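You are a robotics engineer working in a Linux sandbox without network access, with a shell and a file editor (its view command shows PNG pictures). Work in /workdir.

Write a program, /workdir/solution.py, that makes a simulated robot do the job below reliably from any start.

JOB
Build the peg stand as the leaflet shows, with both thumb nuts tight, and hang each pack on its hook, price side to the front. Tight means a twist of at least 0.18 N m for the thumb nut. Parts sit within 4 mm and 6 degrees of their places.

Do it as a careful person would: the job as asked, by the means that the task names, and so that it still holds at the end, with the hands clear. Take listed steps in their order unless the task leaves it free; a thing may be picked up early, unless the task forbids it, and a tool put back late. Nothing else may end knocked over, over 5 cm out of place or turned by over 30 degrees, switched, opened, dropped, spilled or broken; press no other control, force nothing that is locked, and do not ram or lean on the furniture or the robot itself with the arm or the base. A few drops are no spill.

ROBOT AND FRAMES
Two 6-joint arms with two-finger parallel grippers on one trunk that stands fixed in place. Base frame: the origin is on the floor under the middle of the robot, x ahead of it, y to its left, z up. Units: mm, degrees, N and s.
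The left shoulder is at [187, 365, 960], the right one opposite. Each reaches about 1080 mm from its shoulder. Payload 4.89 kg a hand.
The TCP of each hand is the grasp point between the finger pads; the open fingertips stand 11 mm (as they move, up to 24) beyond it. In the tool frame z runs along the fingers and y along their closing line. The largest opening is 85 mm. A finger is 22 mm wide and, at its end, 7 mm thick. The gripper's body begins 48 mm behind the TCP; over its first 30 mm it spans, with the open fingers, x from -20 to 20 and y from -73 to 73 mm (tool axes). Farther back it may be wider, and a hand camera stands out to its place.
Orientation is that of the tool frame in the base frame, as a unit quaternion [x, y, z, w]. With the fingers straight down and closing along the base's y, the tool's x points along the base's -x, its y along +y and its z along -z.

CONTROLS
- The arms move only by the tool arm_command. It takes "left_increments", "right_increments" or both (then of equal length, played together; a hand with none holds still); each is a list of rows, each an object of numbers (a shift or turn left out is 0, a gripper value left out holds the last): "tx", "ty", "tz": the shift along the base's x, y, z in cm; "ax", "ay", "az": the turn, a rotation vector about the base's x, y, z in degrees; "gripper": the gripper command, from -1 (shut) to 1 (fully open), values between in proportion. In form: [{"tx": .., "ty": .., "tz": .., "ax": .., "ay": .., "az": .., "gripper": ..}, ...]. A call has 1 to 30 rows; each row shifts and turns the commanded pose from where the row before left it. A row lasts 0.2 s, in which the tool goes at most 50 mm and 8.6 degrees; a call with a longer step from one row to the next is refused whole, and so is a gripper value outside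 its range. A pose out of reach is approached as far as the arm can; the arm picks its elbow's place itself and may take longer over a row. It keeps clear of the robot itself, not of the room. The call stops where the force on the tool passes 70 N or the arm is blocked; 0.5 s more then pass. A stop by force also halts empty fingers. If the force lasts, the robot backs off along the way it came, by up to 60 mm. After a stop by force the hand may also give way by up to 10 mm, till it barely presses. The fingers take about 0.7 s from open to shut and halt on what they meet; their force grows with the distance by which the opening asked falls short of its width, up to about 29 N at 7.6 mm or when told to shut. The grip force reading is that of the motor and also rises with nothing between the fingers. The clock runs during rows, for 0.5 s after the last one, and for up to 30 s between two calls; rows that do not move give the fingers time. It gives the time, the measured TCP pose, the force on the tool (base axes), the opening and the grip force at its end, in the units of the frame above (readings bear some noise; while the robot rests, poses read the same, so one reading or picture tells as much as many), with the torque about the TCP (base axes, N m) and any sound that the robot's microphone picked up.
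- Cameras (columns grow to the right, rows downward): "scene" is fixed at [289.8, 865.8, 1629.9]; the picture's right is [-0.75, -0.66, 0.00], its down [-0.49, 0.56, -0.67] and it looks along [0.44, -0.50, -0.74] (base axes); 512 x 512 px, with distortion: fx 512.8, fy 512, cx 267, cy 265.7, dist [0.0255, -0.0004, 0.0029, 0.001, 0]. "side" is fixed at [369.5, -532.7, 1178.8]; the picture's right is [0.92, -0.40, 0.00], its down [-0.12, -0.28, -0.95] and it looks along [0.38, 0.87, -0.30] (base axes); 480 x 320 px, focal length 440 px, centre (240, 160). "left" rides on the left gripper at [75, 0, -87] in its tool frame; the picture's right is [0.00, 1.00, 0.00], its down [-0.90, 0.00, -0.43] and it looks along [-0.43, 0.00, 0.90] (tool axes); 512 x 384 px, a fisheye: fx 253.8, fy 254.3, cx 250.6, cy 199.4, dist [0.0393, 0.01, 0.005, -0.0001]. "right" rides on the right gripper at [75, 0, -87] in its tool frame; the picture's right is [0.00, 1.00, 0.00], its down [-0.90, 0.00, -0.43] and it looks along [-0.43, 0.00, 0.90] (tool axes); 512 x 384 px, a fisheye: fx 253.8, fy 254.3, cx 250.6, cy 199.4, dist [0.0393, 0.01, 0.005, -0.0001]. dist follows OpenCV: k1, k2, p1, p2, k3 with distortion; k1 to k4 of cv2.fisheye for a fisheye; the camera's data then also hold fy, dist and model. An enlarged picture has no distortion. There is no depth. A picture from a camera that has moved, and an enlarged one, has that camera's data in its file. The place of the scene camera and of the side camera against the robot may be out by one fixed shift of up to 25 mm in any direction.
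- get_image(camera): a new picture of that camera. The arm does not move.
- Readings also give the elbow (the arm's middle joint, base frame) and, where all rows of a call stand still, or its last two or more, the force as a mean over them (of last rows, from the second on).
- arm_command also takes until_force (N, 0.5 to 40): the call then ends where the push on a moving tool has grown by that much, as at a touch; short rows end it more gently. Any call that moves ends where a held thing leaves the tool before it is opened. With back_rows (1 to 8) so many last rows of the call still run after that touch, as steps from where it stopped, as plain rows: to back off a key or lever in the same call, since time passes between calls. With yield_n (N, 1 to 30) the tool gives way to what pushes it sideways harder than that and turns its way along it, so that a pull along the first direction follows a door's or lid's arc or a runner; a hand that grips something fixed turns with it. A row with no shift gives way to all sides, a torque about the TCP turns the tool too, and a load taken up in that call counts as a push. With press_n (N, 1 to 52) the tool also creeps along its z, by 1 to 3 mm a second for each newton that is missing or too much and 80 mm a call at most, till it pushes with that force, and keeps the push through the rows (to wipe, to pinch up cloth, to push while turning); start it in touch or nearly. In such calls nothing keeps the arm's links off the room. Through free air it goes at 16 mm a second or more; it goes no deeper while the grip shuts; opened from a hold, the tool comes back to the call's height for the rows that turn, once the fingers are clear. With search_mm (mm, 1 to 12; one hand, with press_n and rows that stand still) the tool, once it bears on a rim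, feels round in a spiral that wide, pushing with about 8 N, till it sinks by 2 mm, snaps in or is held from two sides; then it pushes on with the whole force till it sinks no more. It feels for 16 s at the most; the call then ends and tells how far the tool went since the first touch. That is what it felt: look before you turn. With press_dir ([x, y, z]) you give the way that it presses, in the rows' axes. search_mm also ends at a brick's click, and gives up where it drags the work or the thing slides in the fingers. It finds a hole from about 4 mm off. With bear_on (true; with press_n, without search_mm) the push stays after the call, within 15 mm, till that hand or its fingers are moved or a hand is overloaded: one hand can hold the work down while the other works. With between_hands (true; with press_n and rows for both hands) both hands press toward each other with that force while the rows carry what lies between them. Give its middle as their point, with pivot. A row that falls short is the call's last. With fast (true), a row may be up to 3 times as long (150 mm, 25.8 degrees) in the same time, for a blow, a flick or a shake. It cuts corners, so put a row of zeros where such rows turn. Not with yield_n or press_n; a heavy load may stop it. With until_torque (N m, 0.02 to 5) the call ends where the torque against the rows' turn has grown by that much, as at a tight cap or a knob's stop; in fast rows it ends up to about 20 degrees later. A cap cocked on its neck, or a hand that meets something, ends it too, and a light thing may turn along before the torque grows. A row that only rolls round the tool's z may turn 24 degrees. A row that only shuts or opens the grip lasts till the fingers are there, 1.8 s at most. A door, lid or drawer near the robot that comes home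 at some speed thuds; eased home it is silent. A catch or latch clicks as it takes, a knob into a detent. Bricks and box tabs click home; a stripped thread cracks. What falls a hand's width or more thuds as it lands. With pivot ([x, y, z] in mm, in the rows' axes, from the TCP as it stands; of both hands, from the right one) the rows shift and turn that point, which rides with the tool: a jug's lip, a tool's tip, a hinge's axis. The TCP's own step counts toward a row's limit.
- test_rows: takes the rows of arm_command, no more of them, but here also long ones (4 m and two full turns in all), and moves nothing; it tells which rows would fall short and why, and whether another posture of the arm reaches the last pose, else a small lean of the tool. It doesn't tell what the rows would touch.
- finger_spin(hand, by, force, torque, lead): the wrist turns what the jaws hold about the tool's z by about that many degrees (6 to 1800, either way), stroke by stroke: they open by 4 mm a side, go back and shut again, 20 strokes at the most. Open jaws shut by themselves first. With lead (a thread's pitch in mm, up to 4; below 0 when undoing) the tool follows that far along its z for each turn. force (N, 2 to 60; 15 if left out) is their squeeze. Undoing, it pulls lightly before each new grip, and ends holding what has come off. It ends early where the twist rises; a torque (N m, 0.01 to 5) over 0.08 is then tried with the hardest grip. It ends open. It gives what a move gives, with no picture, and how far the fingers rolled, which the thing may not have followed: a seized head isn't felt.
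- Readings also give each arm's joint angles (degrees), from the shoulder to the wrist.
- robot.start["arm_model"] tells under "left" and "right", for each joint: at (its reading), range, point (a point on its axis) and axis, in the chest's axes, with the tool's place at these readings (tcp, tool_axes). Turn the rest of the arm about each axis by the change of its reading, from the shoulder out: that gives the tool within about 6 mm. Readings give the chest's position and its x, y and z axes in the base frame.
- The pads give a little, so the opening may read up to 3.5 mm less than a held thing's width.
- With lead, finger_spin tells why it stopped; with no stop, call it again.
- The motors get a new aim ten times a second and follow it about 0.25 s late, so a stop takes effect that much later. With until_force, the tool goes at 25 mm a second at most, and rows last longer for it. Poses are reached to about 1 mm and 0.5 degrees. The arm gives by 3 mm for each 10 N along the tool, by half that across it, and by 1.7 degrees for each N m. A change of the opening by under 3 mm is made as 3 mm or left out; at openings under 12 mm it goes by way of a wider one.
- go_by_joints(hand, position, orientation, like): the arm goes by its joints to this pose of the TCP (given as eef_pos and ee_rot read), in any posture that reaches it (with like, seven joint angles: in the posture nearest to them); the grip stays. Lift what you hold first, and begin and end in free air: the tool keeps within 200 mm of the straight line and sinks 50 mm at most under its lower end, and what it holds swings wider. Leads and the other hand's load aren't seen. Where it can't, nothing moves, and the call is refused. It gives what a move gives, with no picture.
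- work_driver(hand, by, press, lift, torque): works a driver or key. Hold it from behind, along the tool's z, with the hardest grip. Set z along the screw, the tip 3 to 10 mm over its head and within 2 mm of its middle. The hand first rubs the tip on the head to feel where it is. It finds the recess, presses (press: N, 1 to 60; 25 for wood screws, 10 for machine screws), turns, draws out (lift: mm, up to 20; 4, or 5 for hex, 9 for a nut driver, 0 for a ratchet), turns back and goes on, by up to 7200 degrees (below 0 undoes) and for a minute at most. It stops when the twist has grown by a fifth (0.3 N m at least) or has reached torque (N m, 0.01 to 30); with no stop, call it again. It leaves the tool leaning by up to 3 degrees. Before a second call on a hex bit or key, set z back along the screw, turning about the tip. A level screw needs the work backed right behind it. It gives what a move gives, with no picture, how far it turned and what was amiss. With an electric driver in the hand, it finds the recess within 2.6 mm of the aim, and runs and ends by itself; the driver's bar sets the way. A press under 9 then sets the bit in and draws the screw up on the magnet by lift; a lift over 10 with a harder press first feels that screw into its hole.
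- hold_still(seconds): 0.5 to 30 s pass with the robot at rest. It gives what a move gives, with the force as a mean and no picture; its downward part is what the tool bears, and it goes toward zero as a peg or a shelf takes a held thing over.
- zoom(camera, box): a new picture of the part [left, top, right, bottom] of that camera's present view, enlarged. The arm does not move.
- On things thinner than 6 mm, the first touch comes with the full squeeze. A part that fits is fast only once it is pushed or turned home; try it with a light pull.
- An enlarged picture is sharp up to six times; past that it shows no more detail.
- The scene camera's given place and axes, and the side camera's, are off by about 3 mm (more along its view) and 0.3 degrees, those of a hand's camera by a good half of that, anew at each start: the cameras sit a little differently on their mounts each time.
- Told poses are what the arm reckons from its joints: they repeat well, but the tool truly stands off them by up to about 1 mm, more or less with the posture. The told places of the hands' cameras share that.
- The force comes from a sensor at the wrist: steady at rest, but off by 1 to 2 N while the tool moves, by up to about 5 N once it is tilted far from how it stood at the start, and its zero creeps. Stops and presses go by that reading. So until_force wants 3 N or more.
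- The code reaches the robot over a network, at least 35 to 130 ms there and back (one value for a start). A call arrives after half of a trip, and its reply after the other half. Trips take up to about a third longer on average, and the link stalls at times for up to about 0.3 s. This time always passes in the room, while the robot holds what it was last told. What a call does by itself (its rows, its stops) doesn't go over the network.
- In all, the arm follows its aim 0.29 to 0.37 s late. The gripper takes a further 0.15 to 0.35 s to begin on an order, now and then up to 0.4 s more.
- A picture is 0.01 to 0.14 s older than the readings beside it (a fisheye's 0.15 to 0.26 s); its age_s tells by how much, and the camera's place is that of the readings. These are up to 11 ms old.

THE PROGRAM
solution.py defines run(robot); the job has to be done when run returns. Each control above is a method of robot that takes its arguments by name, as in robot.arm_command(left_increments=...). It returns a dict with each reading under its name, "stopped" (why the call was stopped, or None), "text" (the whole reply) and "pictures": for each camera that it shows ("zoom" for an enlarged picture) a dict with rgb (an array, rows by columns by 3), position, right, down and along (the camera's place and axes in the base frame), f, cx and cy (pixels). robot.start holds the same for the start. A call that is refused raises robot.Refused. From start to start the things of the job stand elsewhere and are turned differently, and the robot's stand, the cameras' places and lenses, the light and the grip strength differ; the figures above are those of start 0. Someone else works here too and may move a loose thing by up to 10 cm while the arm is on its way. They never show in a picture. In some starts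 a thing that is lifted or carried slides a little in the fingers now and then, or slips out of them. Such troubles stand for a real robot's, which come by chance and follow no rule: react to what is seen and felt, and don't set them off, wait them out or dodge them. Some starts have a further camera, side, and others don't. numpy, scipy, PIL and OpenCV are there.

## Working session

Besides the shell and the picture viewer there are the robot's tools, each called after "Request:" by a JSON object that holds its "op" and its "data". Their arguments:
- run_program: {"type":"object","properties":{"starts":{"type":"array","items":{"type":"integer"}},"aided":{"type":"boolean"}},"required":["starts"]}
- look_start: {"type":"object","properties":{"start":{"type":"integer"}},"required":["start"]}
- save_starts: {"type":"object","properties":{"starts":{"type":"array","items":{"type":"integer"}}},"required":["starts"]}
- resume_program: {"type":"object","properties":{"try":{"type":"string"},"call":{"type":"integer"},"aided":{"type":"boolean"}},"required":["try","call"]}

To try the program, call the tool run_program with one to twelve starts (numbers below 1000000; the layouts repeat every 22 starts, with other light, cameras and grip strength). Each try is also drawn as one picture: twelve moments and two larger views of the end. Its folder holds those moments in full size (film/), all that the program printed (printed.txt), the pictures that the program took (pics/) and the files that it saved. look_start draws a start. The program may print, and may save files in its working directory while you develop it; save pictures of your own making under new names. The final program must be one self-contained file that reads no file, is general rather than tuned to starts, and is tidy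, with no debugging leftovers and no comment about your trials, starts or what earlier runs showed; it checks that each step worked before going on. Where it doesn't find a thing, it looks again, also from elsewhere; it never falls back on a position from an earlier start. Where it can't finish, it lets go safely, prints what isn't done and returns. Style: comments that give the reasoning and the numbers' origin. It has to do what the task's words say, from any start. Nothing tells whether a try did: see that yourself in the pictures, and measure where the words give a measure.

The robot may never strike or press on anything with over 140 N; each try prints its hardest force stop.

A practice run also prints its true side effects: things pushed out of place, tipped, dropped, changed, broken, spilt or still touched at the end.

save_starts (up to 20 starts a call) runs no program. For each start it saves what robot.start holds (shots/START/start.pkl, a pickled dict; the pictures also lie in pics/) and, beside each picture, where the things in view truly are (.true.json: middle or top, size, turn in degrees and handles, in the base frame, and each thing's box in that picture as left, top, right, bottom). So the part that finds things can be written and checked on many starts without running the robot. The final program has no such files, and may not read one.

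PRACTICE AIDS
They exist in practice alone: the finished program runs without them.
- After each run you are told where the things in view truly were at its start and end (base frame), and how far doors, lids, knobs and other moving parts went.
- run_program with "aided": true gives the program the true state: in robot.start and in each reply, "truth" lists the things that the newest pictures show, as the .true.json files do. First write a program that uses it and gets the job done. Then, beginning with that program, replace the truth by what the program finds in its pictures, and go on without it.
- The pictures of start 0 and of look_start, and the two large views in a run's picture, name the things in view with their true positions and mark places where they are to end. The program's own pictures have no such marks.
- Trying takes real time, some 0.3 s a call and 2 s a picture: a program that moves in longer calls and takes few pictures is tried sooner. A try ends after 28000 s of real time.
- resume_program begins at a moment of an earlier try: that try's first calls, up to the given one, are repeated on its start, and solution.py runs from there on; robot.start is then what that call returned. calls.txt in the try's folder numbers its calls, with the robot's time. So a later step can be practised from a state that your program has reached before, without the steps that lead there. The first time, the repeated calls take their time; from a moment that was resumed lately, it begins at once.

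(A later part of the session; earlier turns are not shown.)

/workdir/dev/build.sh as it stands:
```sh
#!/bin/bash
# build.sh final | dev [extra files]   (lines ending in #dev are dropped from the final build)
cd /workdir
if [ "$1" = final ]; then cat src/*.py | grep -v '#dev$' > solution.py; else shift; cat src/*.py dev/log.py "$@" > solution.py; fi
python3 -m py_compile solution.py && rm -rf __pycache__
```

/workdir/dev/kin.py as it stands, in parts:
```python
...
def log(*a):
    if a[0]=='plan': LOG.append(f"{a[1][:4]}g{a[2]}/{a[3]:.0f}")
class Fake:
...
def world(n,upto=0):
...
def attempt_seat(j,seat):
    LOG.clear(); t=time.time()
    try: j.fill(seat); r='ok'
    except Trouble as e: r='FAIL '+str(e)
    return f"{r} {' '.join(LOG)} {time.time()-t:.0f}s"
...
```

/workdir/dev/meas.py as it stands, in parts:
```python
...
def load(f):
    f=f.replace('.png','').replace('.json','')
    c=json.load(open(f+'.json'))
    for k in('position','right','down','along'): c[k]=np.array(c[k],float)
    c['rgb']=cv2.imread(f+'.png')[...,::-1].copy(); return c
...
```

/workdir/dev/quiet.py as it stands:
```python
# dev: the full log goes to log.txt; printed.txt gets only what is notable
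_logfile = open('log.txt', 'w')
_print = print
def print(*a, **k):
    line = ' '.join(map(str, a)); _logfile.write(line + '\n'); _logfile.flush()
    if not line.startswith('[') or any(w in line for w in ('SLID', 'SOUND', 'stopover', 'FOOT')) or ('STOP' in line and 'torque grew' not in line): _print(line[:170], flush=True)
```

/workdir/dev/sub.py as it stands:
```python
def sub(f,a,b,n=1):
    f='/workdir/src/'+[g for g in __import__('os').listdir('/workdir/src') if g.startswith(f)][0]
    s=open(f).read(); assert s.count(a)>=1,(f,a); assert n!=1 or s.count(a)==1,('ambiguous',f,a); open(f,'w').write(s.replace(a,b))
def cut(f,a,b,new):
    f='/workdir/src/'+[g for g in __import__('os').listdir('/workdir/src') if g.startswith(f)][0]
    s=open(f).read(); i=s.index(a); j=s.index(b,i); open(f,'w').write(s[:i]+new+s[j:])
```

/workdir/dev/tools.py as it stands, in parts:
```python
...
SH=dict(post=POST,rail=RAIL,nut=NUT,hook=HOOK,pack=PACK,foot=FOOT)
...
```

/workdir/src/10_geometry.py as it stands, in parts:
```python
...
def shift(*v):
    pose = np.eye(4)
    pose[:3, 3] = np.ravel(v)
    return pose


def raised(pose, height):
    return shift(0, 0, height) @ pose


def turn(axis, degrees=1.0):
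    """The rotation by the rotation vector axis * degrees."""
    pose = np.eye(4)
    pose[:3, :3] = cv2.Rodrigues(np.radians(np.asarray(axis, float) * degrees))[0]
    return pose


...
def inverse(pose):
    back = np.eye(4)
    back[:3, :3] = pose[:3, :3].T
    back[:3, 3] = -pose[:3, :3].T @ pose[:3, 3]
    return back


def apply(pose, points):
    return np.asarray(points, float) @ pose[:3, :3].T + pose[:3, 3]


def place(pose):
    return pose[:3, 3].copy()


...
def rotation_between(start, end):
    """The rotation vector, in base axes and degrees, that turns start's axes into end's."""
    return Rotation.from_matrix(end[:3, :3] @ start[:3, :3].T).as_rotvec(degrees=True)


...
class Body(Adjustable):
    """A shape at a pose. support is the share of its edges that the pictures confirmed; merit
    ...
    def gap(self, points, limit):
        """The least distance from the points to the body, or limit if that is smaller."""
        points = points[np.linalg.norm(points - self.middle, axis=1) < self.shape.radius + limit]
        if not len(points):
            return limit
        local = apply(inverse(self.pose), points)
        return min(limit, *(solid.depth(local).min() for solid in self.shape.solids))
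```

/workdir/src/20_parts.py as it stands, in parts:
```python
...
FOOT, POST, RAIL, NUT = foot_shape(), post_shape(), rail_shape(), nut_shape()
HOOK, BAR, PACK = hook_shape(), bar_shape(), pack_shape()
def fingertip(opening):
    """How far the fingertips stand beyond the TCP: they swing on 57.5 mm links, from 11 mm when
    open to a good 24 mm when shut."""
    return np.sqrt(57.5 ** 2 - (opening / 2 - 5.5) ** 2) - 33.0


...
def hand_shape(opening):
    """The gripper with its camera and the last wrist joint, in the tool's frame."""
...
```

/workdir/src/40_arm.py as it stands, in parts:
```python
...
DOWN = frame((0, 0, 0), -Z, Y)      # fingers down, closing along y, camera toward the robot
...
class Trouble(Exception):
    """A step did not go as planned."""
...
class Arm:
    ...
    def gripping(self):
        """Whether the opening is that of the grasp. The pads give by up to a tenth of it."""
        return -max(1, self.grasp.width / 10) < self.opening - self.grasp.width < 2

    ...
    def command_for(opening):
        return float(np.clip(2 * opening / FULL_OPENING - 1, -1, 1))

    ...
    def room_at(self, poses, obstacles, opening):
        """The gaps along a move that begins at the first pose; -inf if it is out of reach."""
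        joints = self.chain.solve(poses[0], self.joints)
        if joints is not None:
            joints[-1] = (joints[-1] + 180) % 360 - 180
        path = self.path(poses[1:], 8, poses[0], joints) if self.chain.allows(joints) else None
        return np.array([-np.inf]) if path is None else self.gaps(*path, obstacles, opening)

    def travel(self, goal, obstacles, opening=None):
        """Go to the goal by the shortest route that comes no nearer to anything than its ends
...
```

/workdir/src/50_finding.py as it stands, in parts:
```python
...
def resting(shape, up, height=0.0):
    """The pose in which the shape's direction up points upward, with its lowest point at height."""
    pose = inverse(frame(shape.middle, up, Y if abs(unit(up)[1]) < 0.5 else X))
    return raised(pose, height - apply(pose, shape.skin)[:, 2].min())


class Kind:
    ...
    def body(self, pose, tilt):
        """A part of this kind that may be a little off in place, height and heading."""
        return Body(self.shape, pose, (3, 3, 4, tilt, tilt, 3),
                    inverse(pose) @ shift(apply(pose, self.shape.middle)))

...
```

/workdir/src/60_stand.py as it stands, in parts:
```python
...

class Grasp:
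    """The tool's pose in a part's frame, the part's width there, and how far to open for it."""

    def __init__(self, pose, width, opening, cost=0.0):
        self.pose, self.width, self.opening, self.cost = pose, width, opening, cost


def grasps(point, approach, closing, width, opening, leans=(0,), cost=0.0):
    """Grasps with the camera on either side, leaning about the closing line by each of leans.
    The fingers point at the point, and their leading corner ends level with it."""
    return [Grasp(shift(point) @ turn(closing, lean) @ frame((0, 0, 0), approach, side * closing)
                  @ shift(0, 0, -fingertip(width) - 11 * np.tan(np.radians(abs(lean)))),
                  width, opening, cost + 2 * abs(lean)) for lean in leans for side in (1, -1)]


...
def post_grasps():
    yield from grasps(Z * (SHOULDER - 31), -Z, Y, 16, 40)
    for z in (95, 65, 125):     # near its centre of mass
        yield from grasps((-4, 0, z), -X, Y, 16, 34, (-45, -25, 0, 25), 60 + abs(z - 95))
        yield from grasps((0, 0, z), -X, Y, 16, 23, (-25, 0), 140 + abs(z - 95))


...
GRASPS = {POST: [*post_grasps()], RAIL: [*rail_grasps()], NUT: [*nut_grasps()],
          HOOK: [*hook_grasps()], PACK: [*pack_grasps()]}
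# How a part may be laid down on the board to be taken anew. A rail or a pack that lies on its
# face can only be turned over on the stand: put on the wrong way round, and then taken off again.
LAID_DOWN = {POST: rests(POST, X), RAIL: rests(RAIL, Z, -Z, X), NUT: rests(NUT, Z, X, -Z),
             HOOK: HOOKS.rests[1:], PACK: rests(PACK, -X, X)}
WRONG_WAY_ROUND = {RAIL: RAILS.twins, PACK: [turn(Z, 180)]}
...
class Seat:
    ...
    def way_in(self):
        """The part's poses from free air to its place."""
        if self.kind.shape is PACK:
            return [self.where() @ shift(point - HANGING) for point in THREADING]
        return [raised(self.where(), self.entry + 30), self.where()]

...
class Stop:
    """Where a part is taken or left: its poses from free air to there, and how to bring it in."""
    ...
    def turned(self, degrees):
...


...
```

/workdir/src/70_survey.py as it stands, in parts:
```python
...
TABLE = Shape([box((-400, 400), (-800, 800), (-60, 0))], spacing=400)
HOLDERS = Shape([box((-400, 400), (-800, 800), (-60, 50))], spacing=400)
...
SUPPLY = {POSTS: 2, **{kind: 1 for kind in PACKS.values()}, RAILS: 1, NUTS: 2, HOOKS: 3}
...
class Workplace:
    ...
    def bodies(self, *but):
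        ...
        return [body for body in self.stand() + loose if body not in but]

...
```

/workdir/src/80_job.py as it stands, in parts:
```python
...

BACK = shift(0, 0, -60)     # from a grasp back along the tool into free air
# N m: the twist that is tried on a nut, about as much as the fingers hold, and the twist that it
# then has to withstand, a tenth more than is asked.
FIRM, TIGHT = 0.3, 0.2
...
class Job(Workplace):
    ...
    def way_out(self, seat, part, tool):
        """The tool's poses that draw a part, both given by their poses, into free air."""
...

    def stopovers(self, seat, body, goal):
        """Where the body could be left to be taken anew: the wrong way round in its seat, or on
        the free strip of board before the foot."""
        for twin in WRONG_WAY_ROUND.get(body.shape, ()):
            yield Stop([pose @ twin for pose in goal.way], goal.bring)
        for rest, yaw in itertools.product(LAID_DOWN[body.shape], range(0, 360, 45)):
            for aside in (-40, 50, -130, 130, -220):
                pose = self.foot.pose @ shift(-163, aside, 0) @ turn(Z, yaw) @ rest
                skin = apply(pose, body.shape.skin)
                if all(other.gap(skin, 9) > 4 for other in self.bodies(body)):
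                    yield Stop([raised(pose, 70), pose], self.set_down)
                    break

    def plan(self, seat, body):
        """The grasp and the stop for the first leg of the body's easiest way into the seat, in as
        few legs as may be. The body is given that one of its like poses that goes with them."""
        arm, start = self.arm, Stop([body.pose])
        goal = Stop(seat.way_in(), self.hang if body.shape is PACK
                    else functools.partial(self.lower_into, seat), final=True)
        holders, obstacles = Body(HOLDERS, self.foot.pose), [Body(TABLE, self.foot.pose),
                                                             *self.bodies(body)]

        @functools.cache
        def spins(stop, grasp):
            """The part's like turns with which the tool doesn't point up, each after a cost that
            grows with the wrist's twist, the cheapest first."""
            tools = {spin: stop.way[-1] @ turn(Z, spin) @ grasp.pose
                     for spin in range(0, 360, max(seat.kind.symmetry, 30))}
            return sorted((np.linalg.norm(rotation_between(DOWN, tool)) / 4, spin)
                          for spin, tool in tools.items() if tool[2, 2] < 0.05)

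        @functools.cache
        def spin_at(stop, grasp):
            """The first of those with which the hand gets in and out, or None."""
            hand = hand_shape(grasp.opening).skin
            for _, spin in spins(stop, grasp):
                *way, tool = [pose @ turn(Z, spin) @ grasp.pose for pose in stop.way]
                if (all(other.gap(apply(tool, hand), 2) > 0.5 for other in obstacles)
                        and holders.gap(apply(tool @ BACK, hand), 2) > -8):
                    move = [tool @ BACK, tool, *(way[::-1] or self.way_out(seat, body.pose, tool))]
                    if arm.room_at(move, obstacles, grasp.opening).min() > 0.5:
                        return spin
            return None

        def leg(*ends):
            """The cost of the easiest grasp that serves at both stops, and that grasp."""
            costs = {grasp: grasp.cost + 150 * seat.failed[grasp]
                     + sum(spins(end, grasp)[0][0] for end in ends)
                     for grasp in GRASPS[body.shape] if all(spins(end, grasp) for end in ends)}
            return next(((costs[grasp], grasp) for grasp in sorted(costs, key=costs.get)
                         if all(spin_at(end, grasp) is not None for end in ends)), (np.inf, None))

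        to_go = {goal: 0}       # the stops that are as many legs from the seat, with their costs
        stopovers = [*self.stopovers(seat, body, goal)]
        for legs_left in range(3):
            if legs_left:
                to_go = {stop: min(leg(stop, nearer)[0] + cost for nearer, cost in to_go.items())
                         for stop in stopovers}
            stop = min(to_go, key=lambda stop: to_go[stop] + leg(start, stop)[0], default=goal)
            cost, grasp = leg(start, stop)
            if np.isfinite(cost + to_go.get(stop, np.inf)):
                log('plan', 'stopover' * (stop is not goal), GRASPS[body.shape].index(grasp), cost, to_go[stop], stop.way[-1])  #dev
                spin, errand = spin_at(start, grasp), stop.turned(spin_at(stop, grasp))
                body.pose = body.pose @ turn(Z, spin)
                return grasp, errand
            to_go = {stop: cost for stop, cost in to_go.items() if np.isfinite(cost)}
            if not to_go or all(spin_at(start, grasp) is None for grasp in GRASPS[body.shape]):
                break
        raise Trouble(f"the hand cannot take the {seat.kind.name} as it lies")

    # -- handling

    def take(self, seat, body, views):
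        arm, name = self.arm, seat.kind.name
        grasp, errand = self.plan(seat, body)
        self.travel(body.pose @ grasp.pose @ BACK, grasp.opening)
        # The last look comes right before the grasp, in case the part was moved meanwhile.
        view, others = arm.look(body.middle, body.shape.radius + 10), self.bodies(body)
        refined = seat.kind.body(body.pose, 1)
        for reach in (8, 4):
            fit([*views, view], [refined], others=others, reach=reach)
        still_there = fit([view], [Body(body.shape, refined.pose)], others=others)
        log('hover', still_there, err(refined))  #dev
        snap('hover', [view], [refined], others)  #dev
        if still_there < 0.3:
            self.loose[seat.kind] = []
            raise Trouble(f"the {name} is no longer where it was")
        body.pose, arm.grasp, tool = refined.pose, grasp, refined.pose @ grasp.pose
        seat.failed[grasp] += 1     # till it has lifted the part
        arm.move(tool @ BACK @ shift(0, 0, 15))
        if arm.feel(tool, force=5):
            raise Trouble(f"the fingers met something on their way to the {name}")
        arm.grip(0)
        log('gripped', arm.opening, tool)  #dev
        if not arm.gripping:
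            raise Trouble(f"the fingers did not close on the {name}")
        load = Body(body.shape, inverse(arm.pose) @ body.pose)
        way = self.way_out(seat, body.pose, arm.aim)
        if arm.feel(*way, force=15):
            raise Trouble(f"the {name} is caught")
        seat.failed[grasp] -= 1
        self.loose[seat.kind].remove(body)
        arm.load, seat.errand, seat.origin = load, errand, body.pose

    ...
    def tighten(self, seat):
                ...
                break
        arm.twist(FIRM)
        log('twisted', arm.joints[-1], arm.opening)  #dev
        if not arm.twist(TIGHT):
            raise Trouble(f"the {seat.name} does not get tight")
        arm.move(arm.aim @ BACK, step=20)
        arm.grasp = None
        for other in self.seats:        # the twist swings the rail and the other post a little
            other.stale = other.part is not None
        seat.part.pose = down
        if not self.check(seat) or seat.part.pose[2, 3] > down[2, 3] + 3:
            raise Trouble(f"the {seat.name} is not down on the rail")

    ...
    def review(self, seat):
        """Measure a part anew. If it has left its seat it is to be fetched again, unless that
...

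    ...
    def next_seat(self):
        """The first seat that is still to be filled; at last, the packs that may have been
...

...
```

```bash
cd /workdir && cat dev/drops.py | head -60; for f in runs/020_*/log.txt runs/025_*/log.txt runs/019_*/log.txt; do echo $f $(grep -c 'gripped' $f) $(grep -c 'STOP.*left the tool' $f) $(grep -c SLID $f) $(grep -c 'no longer' $f); done; ls runs
```

```text
# dev: let parts fall from carry height and photograph them (data for the hunt)
def run(robot):
    import json
    job = Job(robot); arm = job.arm
    rng = np.random.default_rng(int(abs(hash(robot.start['pictures']['scene']['rgb'][::50, ::50].tobytes().hex()[:40].__len__()) + int(robot.start['pictures']['scene']['rgb'].sum())) % 2**31))
    job.park(job.helper); job.foot = job.find_foot(); views = job.overview()
    job.foot = job.foot.loosened(4, 4, 5, 0.05, 0.05, 1); fit(views, [job.foot], [arm.mount], reach=10)
    plate = apply(job.foot.pose, grid(range(-50, 10, 5), range(-100, 101, 10), [PLATE_TOP]))
    grey = np.median(np.vstack([view.rgb[view.pixels_of(plate)[1]] for view in views]), axis=0); arm.mount.grey = grey / grey.mean()
    job.seats = plan_stand(job.foot, list(PACKS)); job.take_stock(views); job.calibrate()
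    snap('survey', views, [job.foot])
    names = list(PACKS); rng.shuffle(names)
    todo = [NUTS, NUTS, HOOKS, HOOKS, PACKS[names[0]], RAILS, POSTS]
    for kind in todo:
        try:
            if not job.loose[kind]: continue
            body = job.loose[kind][0]; views = job.inspect(body)
            if not job.measure(body, views, 12): job.loose[kind].remove(body); continue
            grasp = job.choose_grasp(body, kind, [raised(body.pose, 30)])
            if grasp is None: job.loose[kind].remove(body); continue
            job.take(body, kind, grasp, views)
            h = {POSTS: 70, RAILS: rng.uniform(80, 240), NUTS: rng.uniform(80, 240), HOOKS: rng.uniform(100, 250)}.get(kind, 180)
            y = {POSTS: rng.uniform(350, 600), RAILS: rng.uniform(330, 410), NUTS: rng.uniform(60, 450), HOOKS: rng.uniform(300, 520)}.get(kind, rng.uniform(0, 250))
            to = np.array([rng.uniform(730, 830), y, 749 + h]); way = unit(to - place(body.pose)); way[2] = abs(way[2]) * .5
            pose = shift(to - 50 * way) @ turn(Z, rng.uniform(-25, 25)) @ shift(-place(body.pose)) @ body.pose
            job.travel(job.holding_at(pose))
            row = dict(zip(('tx', 'ty', 'tz'), map(float, way * rng.uniform(1, 2.5))))
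            arm.send([dict(row, gripper=arm.command_for(grasp.width + 14))] + [row] * 4 + [{}] * 6); arm.load = None; arm.resync()
            arm.move(raised(arm.aim, 40))
        except Trouble as t:
            log('trouble', kind.name, t); job.recover(); job.put_back()
    job.loose[RAILS] = []
    for k in range(2):
        views = job.overview(); snap('survey', views, [job.foot])
    seen = {}
    for cam in ('scene',):
        T = job.link.call('get_image', camera=cam)['truth']
    job.travel(job.foot.pose @ shift(-100, 0, 360) @ DOWN); T2 = job.link.call('get_image', camera='left')['truth']
    T = {(t['name'], tuple(t['centre'])): t for t in T + T2 if 'centre' in t}
    json.dump(list(T.values()), open('truth.json', 'w'))
    out = []
    for (name, c), t in T.items():
        shape = [s for s, n in ((POST, 'post'), (RAIL, 'rail'), (NUT, 'nut'), (HOOK, 'hook'), (PACK, 'pack')) if n in name.split()]
        if not shape or (shape[0] in (POST, PACK) and t['tilt'] < 10) or (shape[0] is HOOK and c[2] > 778 and t['tilt'] < 3): continue
        out.append(f"{name.split()[-1]}{[int(v) for v in c]}t{t['tilt']}".replace(' ', ''))
        try:
            b = Body(shape[0], shift(np.array(c) + rng.normal(0, 2, 3) - shape[0].middle)); snap('fallen', job.inspect(b), [b], [job.foot])
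        except Trouble as e: log('trouble', e)
    print(*out[:4]); print(*out[4:])
runs/020_start1/log.txt 14 0 0 0
runs/020_start22/log.txt 8 0 0 0
runs/020_start3/log.txt 16 3 3 0
runs/020_start5/log.txt 11 0 0 0
runs/020_start6/log.txt 12 0 0 0
runs/025_start2/log.txt 11 0 0 0
runs/025_start22/log.txt 1 1 0 0
runs/025_start3/log.txt 11 0 2 0
runs/025_start7/log.txt 11 0 0 0
runs/019_start22/log.txt 6 0 0 1
runs/019_start24/log.txt 0 0 0 0
runs/019_start25/log.txt 0 0 0 0
runs/019_start26/log.txt 6 0 0 0
runs/019_start27/log.txt 6 0 0 0
runs/019_start29/log.txt 0 0 0 0
runs/019_start30/log.txt 2 0 0 0
runs/019_start31/log.txt 7 0 0 0
runs/019_start32/log.txt 7 0 0 0
runs/019_start33/log.txt 7 0 0 0
002_start0
003_start1
003_start6
004_start0
005_start4
006_start4
007_start4
008_start4
009_start4
010_start0
010_start1
010_start6
011_start1
011_start10
011_start2
011_start3
011_start5
011_start6
011_start7
011_start9
012_start2
013_start2
014_start2
015_start2
016_start2
017_start2
018_start0
018_start1
018_start3
018_start4
018_start5
018_start6
019_start22
019_start24
019_start25
019_start26
019_start27
019_start29
019_start30
019_start31
019_start32
019_start33
020_start1
020_start22
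020_start3
020_start5
020_start6
021_start22
022_start22
023_start3
024_start3
025_start2
025_start22
025_start3
025_start7
```

```bash
cd /workdir && grep -h -B2 -A2 'STOP.*left the tool' runs/0*/log.txt runs/018*/printed.txt | cut -c1-220; grep -h -B3 'SLID' runs/02*/log.txt | cut -c1-200; sed -n 58,66p runs/025_start22/calls.txt | cut -c1-400
```

```text
[79 156s] hover 0.77 [709.8 699.2 853.8] s0.70 err[-0.2 -0.8  0.4]
[82 163s] gripped 15.80 [710.  699.3 917.4]r[  -0.5 -179.8    0.1]
[84 169s] STOP stopped in row 7 (left hand): the held thing left the tool; the commanded pose is now the measured one
right post: a move stopped in row 7 (left hand): the held thing left the tool; the commanded pose is now the measured one
[85 170s] recover [798.7 426.5 986. ]r[  0.2 180.   -0.4] 0.00 True [('and post', [746.0, 443.0, 757.0], -2.0, 90), ('and post', [860.0, 500.0, 860.0], -90.0, 0)]
--
[217 523s] hover 0.55 [800.8  85.4 757.3] m0.00 s0.55 t0/0 err[-0.2 -0.6  0.3]
[220 530s] gripped 29.70 [800.7  85.5 777. ]r[-51.8 172.1  -0.3]
[221 532s] STOP stopped in row 10 (left hand): the held thing left the tool; the commanded pose is now the measured one
left thumb nut: a move stopped in row 10 (left hand): the held thing left the tool; the commanded pose is now the measured one
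[222 534s] recover [800.3  84.9 813.6]r[-52.  172.1  -0.4] 0.00 False [([802, 88, 758], -88.0, 0), ([715, 45, 758], -90.0, 0)]
--
[706 1281s] hover 0.38 [861.3 669.3 781.9] m0.00 s0.43 t1/1 err[ 0.3 -0.7  0.9]
[709 1288s] gripped 2.30 [890.2 669.5 818.4]r[-127.3  126.9   -0.8]
[711 1295s] STOP stopped in row 13 (left hand): the held thing left the tool; the commanded pose is now the measured one
[711 1295s] SOUND heard: thud
middle hook: a move stopped in row 13 (left hand): the held thing left the tool; the commanded pose is now the measured one
--
[735 1391s] hover 0.73 [798.3 392.7 770.6] m0.00 s0.67 t7/8 err[ 0.3 -0.3  0.6]
[738 1397s] gripped 20.10 [817.6 392.6 794.6]r[  0.6 152.9  -0.2]
[739 1399s] STOP stopped in row 9 (left hand): the held thing left the tool; the commanded pose is now the measured one
middle hook: a move stopped in row 9 (left hand): the held thing left the tool; the commanded pose is now the measured one
[740 1401s] recover [817.9 392.8 827.8]r[  0.5 152.7  -0.2] 0.00 False [([861, 745, 781], -90.0, 1), ([799, 394, 770], -90.0, 8), ([827, 444, 943], -91.0, 2)]
--
[57 118s] hover 0.74 [709.1 609.4 854. ] m0.00 s0.69 t0/0 err[-0.9 -0.6  0.6]
[60 124s] gripped 15.90 [709.3 609.7 917.6]r[  -0.3 -179.8    0.5]
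[62 130s] STOP stopped in row 8 (left hand): the held thing left the tool; the commanded pose is now the measured one
left post: a move stopped in row 8 (left hand): the held thing left the tool; the commanded pose is now the measured one
[63 131s] recover [857.1 498.8 986.7]r[  0.4 179.7   0.4] 0.00 True [([710, 700, 854], -90.0, 0), ([934, 447, 759], -153.0, 90)]
--
[84 169s] STOP stopped in row 7 (left hand): the held thing left the tool; the commanded pose is now the measured one
right post: a move stopped in row 7 (left hand): the held thing left the tool; the commanded pose is now the measured one
[85 170s] recover [798.7 426.5 986. ]r[  0.2 180.   -0.4] 0.00 True [('and post', [746.0, 443.0, 757.0], -2.0, 90), ('and post', [860.0, 500.0, 860.0], -90.0, 0)]
[1082 2865s] hover 0.65 [854.4  67.3 806.1] m0.00 s0.67 t1/0 err[-0.6 -0.7  1.1]
[1085 2872s] gripped 39.90 [827.4  67.3 812.1]r[ -0.  129.1  -0.2]
[1089 2884s] helper [ 722.6   76.6 1152. ]r[-74.6 106.7  39. ] [-0.7  2.9 -1.4]r[-0.2  0.3 -0.2] [0.79, 0.54, 0.5, 0.73, 0.54, 0.69, 0.56, 0.7]
[1091 2884s] in hand SLID [ 0.1  0.3 -0.3] 0.55 [ 0.6 -0.8  1. ] 0.69 [758.3 443.9 893.7] m0.00 s0.69 t1/1 err[-1.7 -1.1  0.7]
--
[1119 2940s] gripped 2.00 [854.5   4.5 870.6]r[ 121.9 -122.2   11.1]
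[1123 2952s] helper [ 609.7  148.4 1153.1]r[-48.3 117.6  25.6] [-2.   1.7 -1.4]r[-0.3  0.4 -0.3] [0.65, 0.0, 0.58, 0.7, 0.0, 0.66, 0.52, 0.69, 0.71]
[1125 2952s] in hand  [ 0.2  2.8 -2.4] 0.71 [ 1.1  2.6 -3.5] 0.70 [758.8 369.4 891.1] m0.00 s0.71 t2/3 err[-0.2 -0.6 -0.9]
[1128 2955s] in hand SLID [ 0.4 -0.2 -0.1] 0.67 [ 0.8 -0.2 -0.3] 0.73 [771.5 367.  894.9] m0.00 s0.73 t0/0 err[-0.5 -1.  -0.1]
[1132 2963s] in hand SLID [-0.2 -0.2  0.2] 0.64 [ 0.2 -0.2 -0. ] 0.70 [826.  368.3 888.5] m0.00 s0.70 t0/0 err[-0.  -1.7 -0.5]
--
[85 171s] hover 0.73 [709.6 699.3 854.4] m0.00 s0.69 t0/0 err[-0.4 -0.7  1.1]
[88 178s] gripped 15.80 [709.9 699.4 918. ]r[  -0.5 -179.8    0.2]
[92 189s] helper [ 609.9  150.1 1152.9]r[-48.4 117.4  25.5] [-0.1  2.4 -1.4]r[-0.2  0.1 -0.1] [0.66, 0.5]
[94 189s] in hand SLID [ 0.4 -0.3 -0.4] 0.66 [-1.2  0.1  0.1] 0.72 [859.6 239.1 925.1] m0.00 s0.72 t1/0 err[0.6 0.1 1.7]
[97 192s] in hand SLID [ 0.4 -0.   0. ] 0.74 [ 0.3  1.7 -0.3] 0.79 [858.8 238.9 903.4] m0.00 s0.79 t0/1 err[-0.2 -0.1  0.1]
58 119.4 s arm_command
59 122.5 s arm_command
60 124.0 s arm_command
61 127.5 s arm_command
62 129.6 s arm_command
63 130.8 s arm_command
64 132.1 s arm_command
65 134.5 s arm_command
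66 136.0 s arm_command
```

```bash
cd /workdir && python3 - <<'E'
exec(open('dev/sub.py').read())
sub('60', '''        self.pose, self.width, self.opening, self.cost = pose, width, opening, cost
''', '''        self.pose, self.width, self.opening, self.cost = pose, width, opening, cost

    def canted(self, degrees):
        """The tool's pose with its closing line askew. The fingers turn the part square as they
        close, so a part that leans on something can be taken from straight above."""
        touch = shift(0, 0, fingertip(self.width) - 4)
        return self.pose @ touch @ turn(X, degrees) @ inverse(touch)
''')
cut('80', '        @functools.cache\n        def spins(', '    # -- handling', '''        @functools.cache
        def spins(stop, grasp):
            """The part's like turns with which the tool doesn't point up, each after a cost that
            grows with the wrist's twist, the cheapest first."""
            tools = {spin: stop.way[-1] @ turn(Z, spin) @ grasp.pose
                     for spin in range(0, 360, max(seat.kind.symmetry, 30))}
            return sorted((np.linalg.norm(rotation_between(DOWN, tool)) / 4, spin)
                          for spin, tool in tools.items() if tool[2, 2] < 0.05)

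        @functools.cache
        def spin_at(stop, grasp, cant=0):
            """The first of those with which the hand gets in and out, or None."""
            hand, near = hand_shape(grasp.opening).skin, obstacles + [body] * bool(cant)
            for _, spin in spins(stop, grasp):
                *way, tool = [pose @ turn(Z, spin) @ grasp.canted(cant) for pose in stop.way]
                if (all(other.gap(apply(tool, hand), 2) > 0.5 for other in near)
                        and holders.gap(apply(tool @ BACK, hand), 2) > -8):
                    move = [tool @ BACK, tool, *(way[::-1] or self.way_out(seat, body.pose, tool))]
                    if arm.room_at(move, obstacles, grasp.opening).min() > 0.5:
                        return spin
            return None

        def leg(here, there):
            """The cost of the easiest grasp that serves at both stops, that grasp and its cant."""
            costs = {(grasp, cant): grasp.cost + 8 * abs(cant) + 150 * seat.failed[grasp]
                     + spins(here, grasp)[0][0] + spins(there, grasp)[0][0]
                     for grasp in GRASPS[body.shape] if spins(here, grasp) and spins(there, grasp)
                     for cant in (CANTS if here is start else [0])}
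            return next(((costs[hold], *hold) for hold in sorted(costs, key=costs.get)
                         if spin_at(there, hold[0]) is not None
                         and spin_at(here, *hold) is not None), (np.inf, None, 0))

        to_go = {goal: 0}       # the stops that are as many legs from the seat, with their costs
        stopovers = [*self.stopovers(seat, body, goal)]
        for legs_left in range(3):
            if legs_left:
                to_go = {stop: min(leg(stop, nearer)[0] + cost for nearer, cost in to_go.items())
                         for stop in stopovers}
            stop = min(to_go, key=lambda stop: to_go[stop] + leg(start, stop)[0], default=goal)
            cost, grasp, cant = leg(start, stop)
            if np.isfinite(cost + to_go.get(stop, np.inf)):
                log('plan', 'stopover' * (stop is not goal), GRASPS[body.shape].index(grasp), cost, to_go[stop], stop.way[-1], cant)  #dev
                spin, errand = spin_at(start, grasp, cant), stop.turned(spin_at(stop, grasp))
                body.pose = body.pose @ turn(Z, spin)
                return grasp, cant, errand
            to_go = {stop: cost for stop, cost in to_go.items() if np.isfinite(cost)}
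            if not to_go or all(spin_at(start, grasp, cant) is None
                                for grasp in GRASPS[body.shape] for cant in CANTS):
                break
        raise Trouble(f"the hand cannot take the {seat.kind.name} as it lies")

''')
sub('80', '''        """The grasp and the stop for the first leg of the body's easiest way into the seat, in as
        few legs as may be. The body is given that one of its like poses that goes with them."""''',
'''        """The grasp, its cant and the stop for the first leg of the body's easiest way into the
        seat, in as few legs as may be. The body is given the like pose that goes with them."""''')
sub('80', '''        grasp, errand = self.plan(seat, body)
        self.travel(body.pose @ grasp.pose @ BACK, grasp.opening)''', '''        grasp, cant, errand = self.plan(seat, body)
        self.travel(body.pose @ grasp.canted(cant) @ BACK, grasp.opening)''')
sub('80', "refined.pose, grasp, refined.pose @ grasp.pose", "refined.pose, grasp, refined.pose @ grasp.canted(cant)")
sub('80', "load = Body(body.shape, inverse(arm.pose) @ body.pose)", "load = Body(body.shape, inverse(arm.pose) @ tool @ inverse(grasp.pose))")
sub('80', '''BACK = shift(0, 0, -60)     # from a grasp back along the tool into free air
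''', '''BACK = shift(0, 0, -60)     # from a grasp back along the tool into free air
CANTS = (0, 15, -15, 30, -30)
''')
sub('80', '''            other.stale = other.part is not None
        seat.part.pose = down
''', '''            other.stale = other.part is not None
        self.review(seat.base[0])
        seat.part.pose = down
''')
sub('60', '''        yield from grasps((-4, 0, z), -X, Y, 16, 34, (-45, -25, 0, 25), 60 + abs(z - 95))
        yield from grasps((0, 0, z), -X, Y, 16, 23, (-25, 0), 140 + abs(z - 95))''',
'''        yield from grasps((-4, 0, z), -X, Y, 16, 34, (-45, -25, 0, 25), 60 + abs(z - 95))
        yield from grasps((0, 0, z), -X, Y, 16, 23, (-25, 0, 25), 140 + abs(z - 95))''')
E
sed -i 's|LOG.append(f"{a\[1\]\[:4\]}g{a\[2\]}/{a\[3\]:.0f}")|LOG.append(f"{a[1][:4]}g{a[2]}/{a[3]:.0f}c{a[6]}")|' dev/kin.py
cat > dev/t19.py <<'E'
import sys
exec(open('/workdir/dev/kin.py').read().split("if __name__")[0])
st=pickle.load(open(sys.argv[1],'rb'))
j=world(0); K={k.name:k for k in SUPPLY}
j.loose={K[n]:[Body(K[n].shape,p) for p,m in bs] for n,bs in st['loose'].items()}
for s in j.seats:
    p,s.done=st['seats'][s.name][:2]; s.part=None if p is None else Body(s.kind.shape,p)
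seat=j.next_seat(); j.strays.add(seat.kind)
print(seat.name, attempt_seat(j,seat))
E
OMP_NUM_THREADS=1 python3 dev/t19.py runs/025_start22/state0087.pkl; OMP_NUM_THREADS=1 python3 dev/kin.py nominal 0
```

```text
left post ok g5/384c-30 h0 3s
0 ok g0/0c0 h0 1s | ok g0/0c0 h0 1s | ok g0/45c0 h0 1s | ok g0/0c0 h0 1s | ok g0/0c0 h0 1s | ok g0/45c0 h0 3s | ok g0/45c0 h0 2s | ok g0/45c0 h0 2s | ok g0/45c0 h0 2s | ok g2/65c0 h0 3s | ok g55/55c0 h0 2s |
```

```bash
cd /workdir && python3 - <<'E'
exec(open('dev/sub.py').read())
cut('60', 'class Grasp:', 'def grasps(point', '''class Grasp:
    """The tool's pose in a part's frame, the part's width there, and how far to open for it.
    Between fingers that are not square to it, the part may be wider by up to excess."""

    def __init__(self, pose, width, opening, cost=0.0, excess=2.0):
        self.pose, self.width, self.opening = pose, width, opening
        self.cost, self.excess = cost, excess


''')
sub('60', '''# How a part may be laid down''', '''

@functools.cache
def rough_grasps(shape):
    """The grasps, and the same with the closing line askew, as far as the open fingers allow."""
    found = []
    for grasp, cant in itertools.product(GRASPS[shape], (0, 15, -15, 30, -30)):
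        touch = shift(0, 0, fingertip(grasp.width) - 4)
        pose = grasp.pose @ touch @ turn(X, cant) @ inverse(touch)
        if Body(shape, inverse(pose)).gap(hand_shape(grasp.opening).skin, 2) > 0.5:
            found.append(Grasp(pose, grasp.width, grasp.opening, grasp.cost + 8 * abs(cant),
                               grasp.opening - grasp.width))
    return found


# How a part may be laid down''')
sub('40', "self.opening - self.grasp.width < 2", "self.opening - self.grasp.width < self.grasp.excess")
cut('80', '    def stopovers(', '    # -- handling', '''    def free_spots(self, body, poses):
        """Stops on the free strip of board before the foot, for the body in each resting pose."""
        for rest, yaw in itertools.product(poses, range(0, 360, 45)):
            for aside in (-40, 50, -130, 130, -220):
                pose = self.foot.pose @ shift(-163, aside, 0) @ turn(Z, yaw) @ rest
                skin = apply(pose, body.shape.skin)
                if all(other.gap(skin, 9) > 4 for other in self.bodies(body)):
                    yield Stop([raised(pose, 70), pose], self.set_down)
                    break

    def plan(self, seat, body):
        """The grasp and the stop for the first leg of the body's easiest way into the seat, in as
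        few legs as may be. The body is given that one of its like poses that goes with them."""
        arm, shape, start = self.arm, body.shape, Stop([body.pose])
        goal = Stop(seat.way_in(), self.hang if shape is PACK
                    else functools.partial(self.lower_into, seat), final=True)
        holders, obstacles = Body(HOLDERS, self.foot.pose), [Body(TABLE, self.foot.pose),
                                                             *self.bodies(body)]

        @functools.cache
        def spins(stop, grasp):
            """The part's like turns with which the tool doesn't point up, each after a cost that
            grows with the wrist's twist, the cheapest first."""
            tools = {spin: stop.way[-1] @ turn(Z, spin) @ grasp.pose
                     for spin in range(0, 360, max(seat.kind.symmetry, 30))}
            return sorted((np.linalg.norm(rotation_between(DOWN, tool)) / 4, spin)
                          for spin, tool in tools.items() if tool[2, 2] < 0.05)

        @functools.cache
        def spin_at(stop, grasp):
            """The first of those with which the hand gets in and out, or None."""
            hand = hand_shape(grasp.opening).skin
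            for _, spin in spins(stop, grasp):
                *way, tool = [pose @ turn(Z, spin) @ grasp.pose for pose in stop.way]
                if (all(other.gap(apply(tool, hand), 2) > 0.5 for other in obstacles)
                        and holders.gap(apply(tool @ BACK, hand), 2) > -8):
                    move = [tool @ BACK, tool, *(way[::-1] or self.way_out(seat, body.pose, tool))]
                    if arm.room_at(move, obstacles, grasp.opening).min() > 0.5:
                        return spin
            return None

        def leg(*ends, choice=GRASPS[shape]):
            """The cost of the easiest grasp that serves at both stops, and that grasp."""
            costs = {grasp: grasp.cost + 150 * seat.failed[grasp]
                     + sum(spins(end, grasp)[0][0] for end in ends)
                     for grasp in choice if all(spins(end, grasp) for end in ends)}
            return next(((costs[grasp], grasp) for grasp in sorted(costs, key=costs.get)
                         if all(spin_at(end, grasp) is not None for end in ends)), (np.inf, None))

        def options():
            """Ever longer ways: the stops that the first leg may lead to, each with the cost from
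            there on, and the grasps to choose from."""
            to_go = {goal: 0}
            yield to_go, GRASPS[shape]
            stopovers = [Stop([pose @ twin for pose in goal.way], goal.bring)
                         for twin in WRONG_WAY_ROUND.get(shape, ())]
            stopovers += self.free_spots(body, LAID_DOWN[shape])
            for _ in range(2 * any(spin_at(start, grasp) is not None for grasp in GRASPS[shape])):
                costs = {stop: min((leg(stop, nearer)[0] + cost for nearer, cost in to_go.items()),
                                   default=np.inf) for stop in stopovers}
                to_go = {stop: cost for stop, cost in costs.items() if np.isfinite(cost)}
                yield to_go, GRASPS[shape]
            # A part that leans on something is just moved, as it is, to where it can lie flat.
            as_it_is = resting(shape, body.pose[2, :3])
            yield dict.fromkeys(self.free_spots(body, [as_it_is]), 0), rough_grasps(shape)

        for to_go, choice in options():
            legs = {stop: leg(start, stop, choice=choice) for stop in to_go}
            stop = min(legs, key=lambda stop: legs[stop][0] + to_go[stop], default=None)
            if stop and (grasp := legs[stop][1]):
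                log('plan', 'stopover' * (stop is not goal), choice.index(grasp), legs[stop][0], to_go[stop], stop.way[-1], 'ROUGH' * (choice is not GRASPS[shape]))  #dev
                spin, errand = spin_at(start, grasp), stop.turned(spin_at(stop, grasp))
                body.pose = body.pose @ turn(Z, spin)
                return grasp, errand
        raise Trouble(f"the hand cannot take the {seat.kind.name} as it lies")

''')
sub('80', '''        grasp, cant, errand = self.plan(seat, body)
        self.travel(body.pose @ grasp.canted(cant) @ BACK, grasp.opening)''','''        grasp, errand = self.plan(seat, body)
        self.travel(body.pose @ grasp.pose @ BACK, grasp.opening)''')
sub('80', "refined.pose, grasp, refined.pose @ grasp.canted(cant)", "refined.pose, grasp, refined.pose @ grasp.pose")
sub('80', "load = Body(body.shape, inverse(arm.pose) @ tool @ inverse(grasp.pose))","load = Body(body.shape, inverse(arm.pose) @ body.pose)")
sub('80', "CANTS = (0, 15, -15, 30, -30)\n","")
E
sed -i 's|{a\[3\]:.0f}c{a\[6\]}|{a[3]:.0f}{a[6]}|' dev/kin.py
OMP_NUM_THREADS=1 python3 dev/t19.py runs/025_start22/state0087.pkl; OMP_NUM_THREADS=1 python3 dev/kin.py nominal 0
OMP_NUM_THREADS=1 python3 - <<'E'
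exec(open('/workdir/dev/tools.py').read())
for n,s in SH.items():
    if s in GRASPS: print(n,len(GRASPS[s]),len(rough_grasps(s)),[i for i,g in enumerate(GRASPS[s]) if Body(s,inverse(g.pose)).gap(hand_shape(g.opening).skin,2)<=.5])
E
```

```text
left post ok stopg15/219 g5/139 h0 4s
0 ok g0/0 h0 1s | ok g0/0 h0 1s | ok g0/45 h0 1s | ok g0/0 h0 2s | ok g0/0 h0 1s | ok g0/45 h0 3s | ok g0/45 h0 2s | ok g0/45 h0 2s | ok g0/45 h0 2s | ok g2/65 h0 2s | ok g55/55 h0 2s |
post 44 180 []
rail 32 160 []
nut 36 180 []
hook 92 430 []
pack 108 268 []
```

```bash
cd /workdir && cat > dev/inject.py <<'E'
# dev: practise the recovery by letting parts fall on the way (never in the final program)
DROP_CHANCE = {POST: 1.0, RAIL: 1.0, NUT: 0.6, HOOK: 0.8, PACK: 0.8}
_DROP = {'phase': None, 'rng': None, 'done': set()}
_take, _send = Job.take, Arm.send
def _take_with_drop(self, seat, body, views):
    if _DROP['rng'] is None: _DROP['rng'] = np.random.default_rng(int(_time.time() * 1000) % 2**31)
    rng = _DROP['rng']; _DROP['phase'] = None
    if seat.name not in _DROP['done']:
        _DROP['done'].add(seat.name)
        if rng.random() < DROP_CHANCE[seat.kind.shape]:
            _DROP['phase'] = 0 if rng.random() < 0.3 else 1; _DROP['shut'] = False; _DROP['share'] = rng.uniform(0.25, 1)
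    try: return _take(self, seat, body, views)
    except Trouble:
        _DROP['phase'] = None
        raise
def _send_with_drop(self, rows, **options):
    if _DROP['phase'] is not None and self.side == 'left':
        moving = [i for i, r in enumerate(rows) if 'tx' in r]
        if not moving and rows[0].get('gripper') == -1: _DROP['shut'] = True
        elif moving and _DROP['shut']:
            if _DROP['phase'] == 0:
                k = min(int(_DROP['share'] * len(moving)), len(moving) - 1); _DROP['phase'] = None
                rows = [dict(r) for r in rows[:k + 3]] + [{}] * 2; rows[k]['gripper'] = self.command_for(self.grasp.width + 14)
                _send(self, rows[:30]); reply = _send(self, [{'gripper': -1.0}])
                print('INJECTED drop at', place(self.pose).round())
                return dict(reply, stopped='stopped: the held thing left the tool')
            _DROP['phase'] -= 1
    return _send(self, rows, **options)
Job.take, Arm.send = _take_with_drop, _send_with_drop
E
dev/build.sh dev dev/quiet.py dev/inject.py
```

```text
(no output)
```

Request:
{"op": "run_program", "data": {"starts": [4,8], "aided": true}}

```text
start 4: the program ran to its end; ended at 2313 s after 847 calls; force stops 0; side effects: none; picture: runs/026_start4/film.png
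truly, at the start (base frame, mm): stand post middle [710.0, 700.0, 854.0], turned -90.0 degrees; stand post middle [710.0, 610.0, 854.0], turned -90.0 degrees; notched rail middle [685.0, 370.0, 761.0], turned -90.0 degrees; display hook middle [861.0, 745.0, 781.0], turned -90.0 degrees; tea infuser pack middle [855.0, 68.0, 805.0], turned -90.0 degrees; display hook middle [861.0, 670.0, 781.0], turned -90.0 degrees; bottle stopper pack middle [855.0, -19.0, 805.0], turned -90.0 degrees; display hook middle [861.0, 595.0, 781.0], turned -90.0 degrees; oil pourer pack middle [855.0, 155.0, 805.0], turned -90.0 degrees; thumb nut middle [715.0, 130.0, 758.0], turned -90.0 degrees; thumb nut middle [715.0, 45.0, 758.0], turned -90.0 degrees; tea towel middle [773.0, -147.0, 780.0], its own corners [[745.0, -114.0, 745.0], [868.0, -192.0, 745.0], [837.0, -108.0, 745.0], [672.0, -121.0, 745.0]], 17% lying open; blue towel tub middle [790.0, -165.0, 767.0], turned -90.0 degrees
truly, at the end (base frame, mm): stand post middle [860.0, 240.0, 860.0], turned -92.0 degrees; stand post middle [860.0, 500.0, 860.0], turned -92.0 degrees; notched rail middle [860.0, 370.0, 942.0], turned 90.0 degrees; display hook middle [826.0, 295.0, 943.0], turned -90.0 degrees; tea infuser pack middle [827.0, 445.0, 886.0], turned -89.0 degrees; display hook middle [826.0, 369.0, 943.0], turned -90.0 degrees; bottle stopper pack middle [826.0, 369.0, 886.0], turned -90.0 degrees; display hook middle [827.0, 445.0, 943.0], turned -90.0 degrees; oil pourer pack middle [827.0, 295.0, 886.0], turned -90.0 degrees; thumb nut middle [860.0, 500.0, 964.0], turned -154.0 degrees; thumb nut middle [860.0, 240.0, 964.0], turned -104.0 degrees
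INJECTED drop at [861. 498. 987.]
left post: a move stopped: the held thing left the tool
INJECTED drop at [710. 700. 961.]
right post: a move stopped: the held thing left the tool
[166 383s] SOUND heard: thud
INJECTED drop at [ 774.  369. 1025.]
rail: a move stopped: the held thing left the tool
[234 556s] SOUND heard: thud
INJECTED drop at [ 806.  391. 1022.]
left thumb nut: a move stopped: the held thing left the tool
[267 633s] plan stopover 11 123.99 123.99 [697.2 337.7 764. ]r[ 69.3 -69.3  69.3] 
[336 850s] STOP the twist at the wrist rose to the torque asked for
[337 863s] STOP the twist at the wrist rose to the torque asked for
INJECTED drop at [ 863.  240. 1024.]
right thumb nut: a move stopped: the held thing left the tool
[452 1153s] STOP the twist at the wrist rose to the torque asked for
[453 1166s] STOP the twist at the wrist rose to the torque asked for
INJECTED drop at [891. 594. 845.]
left hook: a move stopped: the held thing left the tool
[521 1357s] SOUND heard: thud
INJECTED drop at [ 813.  484. 1041.]
middle hook: a move stopped: the held thing left the tool
[550 1426s] plan stopover 84 150.79 223.63 [697.2 321.9 754.3]r[ 69.3  69.3 -69.3] 
[564 1491s] plan stopover 59 199.83 23.89 [697.2 296.8 775.5]r[ -4.5  -4.5 -89.9] 
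INJECTED drop at [733. 447. 900.]
orange pack: a move stopped: the held thing left the tool
[672 1808s] plan stopover 90 198.73 111.51 [728.3 360.8 759.8]r[-35.2  84.9  35.2] 
[761 2053s] SOUND heard: thud
INJECTED drop at [733. 297. 895.]
blue pack: a move stopped: the held thing left the tool
[790 2123s] plan stopover 74 135.06 102.50 [741.2 329.7 759.8]r[-0. 90.  0.] 
The stand is built and the packs are hung.

start 8: the program ran to its end; ended at 3915 s after 1034 calls; force stops 0; side effects: ps post on the floor; ps nut on the floor; ps post on the floor; ps nut on the floor; ps rail on the floor; ps hook on the floor; picture: runs/026_start8/film.png
truly, at the start (base frame, mm): stand post middle [710.0, 700.0, 854.0], turned -90.0 degrees; stand post middle [710.0, 610.0, 854.0], turned -90.0 degrees; notched rail middle [625.0, 408.0, 760.0], turned 99.0 degrees; display hook middle [861.0, 745.0, 781.0], turned -90.0 degrees; tea infuser pack middle [855.0, 68.0, 805.0], turned -90.0 degrees; display hook middle [861.0, 670.0, 781.0], turned -90.0 degrees; bottle stopper pack middle [855.0, -19.0, 805.0], turned -90.0 degrees; display hook middle [861.0, 595.0, 781.0], turned -90.0 degrees; oil pourer pack middle [855.0, 155.0, 805.0], turned -90.0 degrees; thumb nut middle [715.0, 130.0, 758.0], turned -90.0 degrees; thumb nut middle [715.0, 45.0, 758.0], turned -90.0 degrees; tea towel middle [773.0, -147.0, 780.0], its own corners [[745.0, -114.0, 745.0], [868.0, -192.0, 745.0], [837.0, -108.0, 745.0], [672.0, -121.0, 745.0]], 17% lying open; blue towel tub middle [790.0, -165.0, 767.0], turned -90.0 degrees
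truly, at the end (base frame, mm): stand post middle [437.0, 633.0, 11.0], turned 40.0 degrees; stand post middle [236.0, 467.0, 12.0], turned 40.0 degrees; notched rail middle [285.0, 613.0, 14.0], turned -140.0 degrees; display hook middle [861.0, 745.0, 781.0], turned -90.0 degrees; tea infuser pack middle [855.0, 68.0, 805.0], turned -90.0 degrees; display hook middle [861.0, 669.0, 781.0], turned -90.0 degrees; bottle stopper pack middle [855.0, -19.0, 805.0], turned -90.0 degrees; display hook middle [621.0, 986.0, 7.0], turned -103.0 degrees; oil pourer pack middle [849.0, 146.0, 809.0], turned -88.0 degrees; thumb nut middle [170.0, 546.0, 15.0], turned 39.0 degrees; thumb nut middle [371.0, 713.0, 15.0], turned 39.0 degrees
drop at [806. 408. 981.]
right post: a move stopped: the held thing left the tool
[159 377s] plan stopover 4 42.43 120.00 [859.6 369.7 954.5]r[ -0. 180.   0.] 
[166 419s] SOUND heard: thud
INJECTED drop at [ 780.  383. 1025.]
rail: a move stopped: the held thing left the tool
INJECTED drop at [714. 130. 808.]
left thumb nut: a move stopped: the held thing left the tool
[302 767s] STOP the twist at the wrist rose to the torque asked for
[303 781s] STOP the twist at the wrist rose to the torque asked for
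[378 968s] STOP the twist at the wrist rose to the torque asked for
[379 981s] STOP the twist at the wrist rose to the torque asked for
[403 1036s] SOUND heard: thud
INJECTED drop at [ 856.  443. 1039.]
left hook: a move stopped: the held thing left the tool
[432 1107s] plan stopover 17 156.24 33.84 [673.2 306.6 775.2]r[  -6.7   -2.8 -134.9] 
left hook: the fingers met something on their way to the hook
[448 1173s] plan stopover 18 159.66 33.83 [719.6 306.6 775.2]r[ -2.2  -5.4 -45. ] 
[454 1216s] STOP stopped in row 13 (left hand): the held thing left the tool; the commanded pose is now the measured one
left hook: a move stopped in row 13 (left hand): the held thing left the tool; the commanded pose is now the measured one
left hook: there is no clear way for the arm
[473 1297s] STOP stopped in row 4 (left hand): the held thing left the tool; the commanded pose is now the measured one
left hook: a move stopped in row 4 (left hand): the held thing left the tool; the commanded pose is now the measured one
left hook: a move fell short
[488 1329s] SOUND heard: thud, thud
[490 1331s] SOUND heard: thud, thud
left hook: a move fell short
[514 1394s] STOP stopped in row 19 (left hand): the arm was blocked (forearm on something outside); the commanded pose is now the measured one
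left hook: a move stopped in row 19 (left hand): the arm was blocked (forearm on something outside); the commanded pose is now the measured one
[516 1399s] SOUND heard: thud, thud, thud, thud
middle hook: no hook is to be seen
middle hook: no hook is to be seen
middle hook: no hook is to be seen
middle hook: no hook is to be seen
middle hook: no hook is to be seen
middle hook: no hook is to be seen
right hook: no hook is to be seen
right hook: no hook is to be seen
right hook: no hook is to be seen
right hook: no hook is to be seen
right hook: the hook is no longer where it was
right hook: no hook is to be seen
Not done: left hook, middle hook, right hook, orange pack, green pack, blue pack
```

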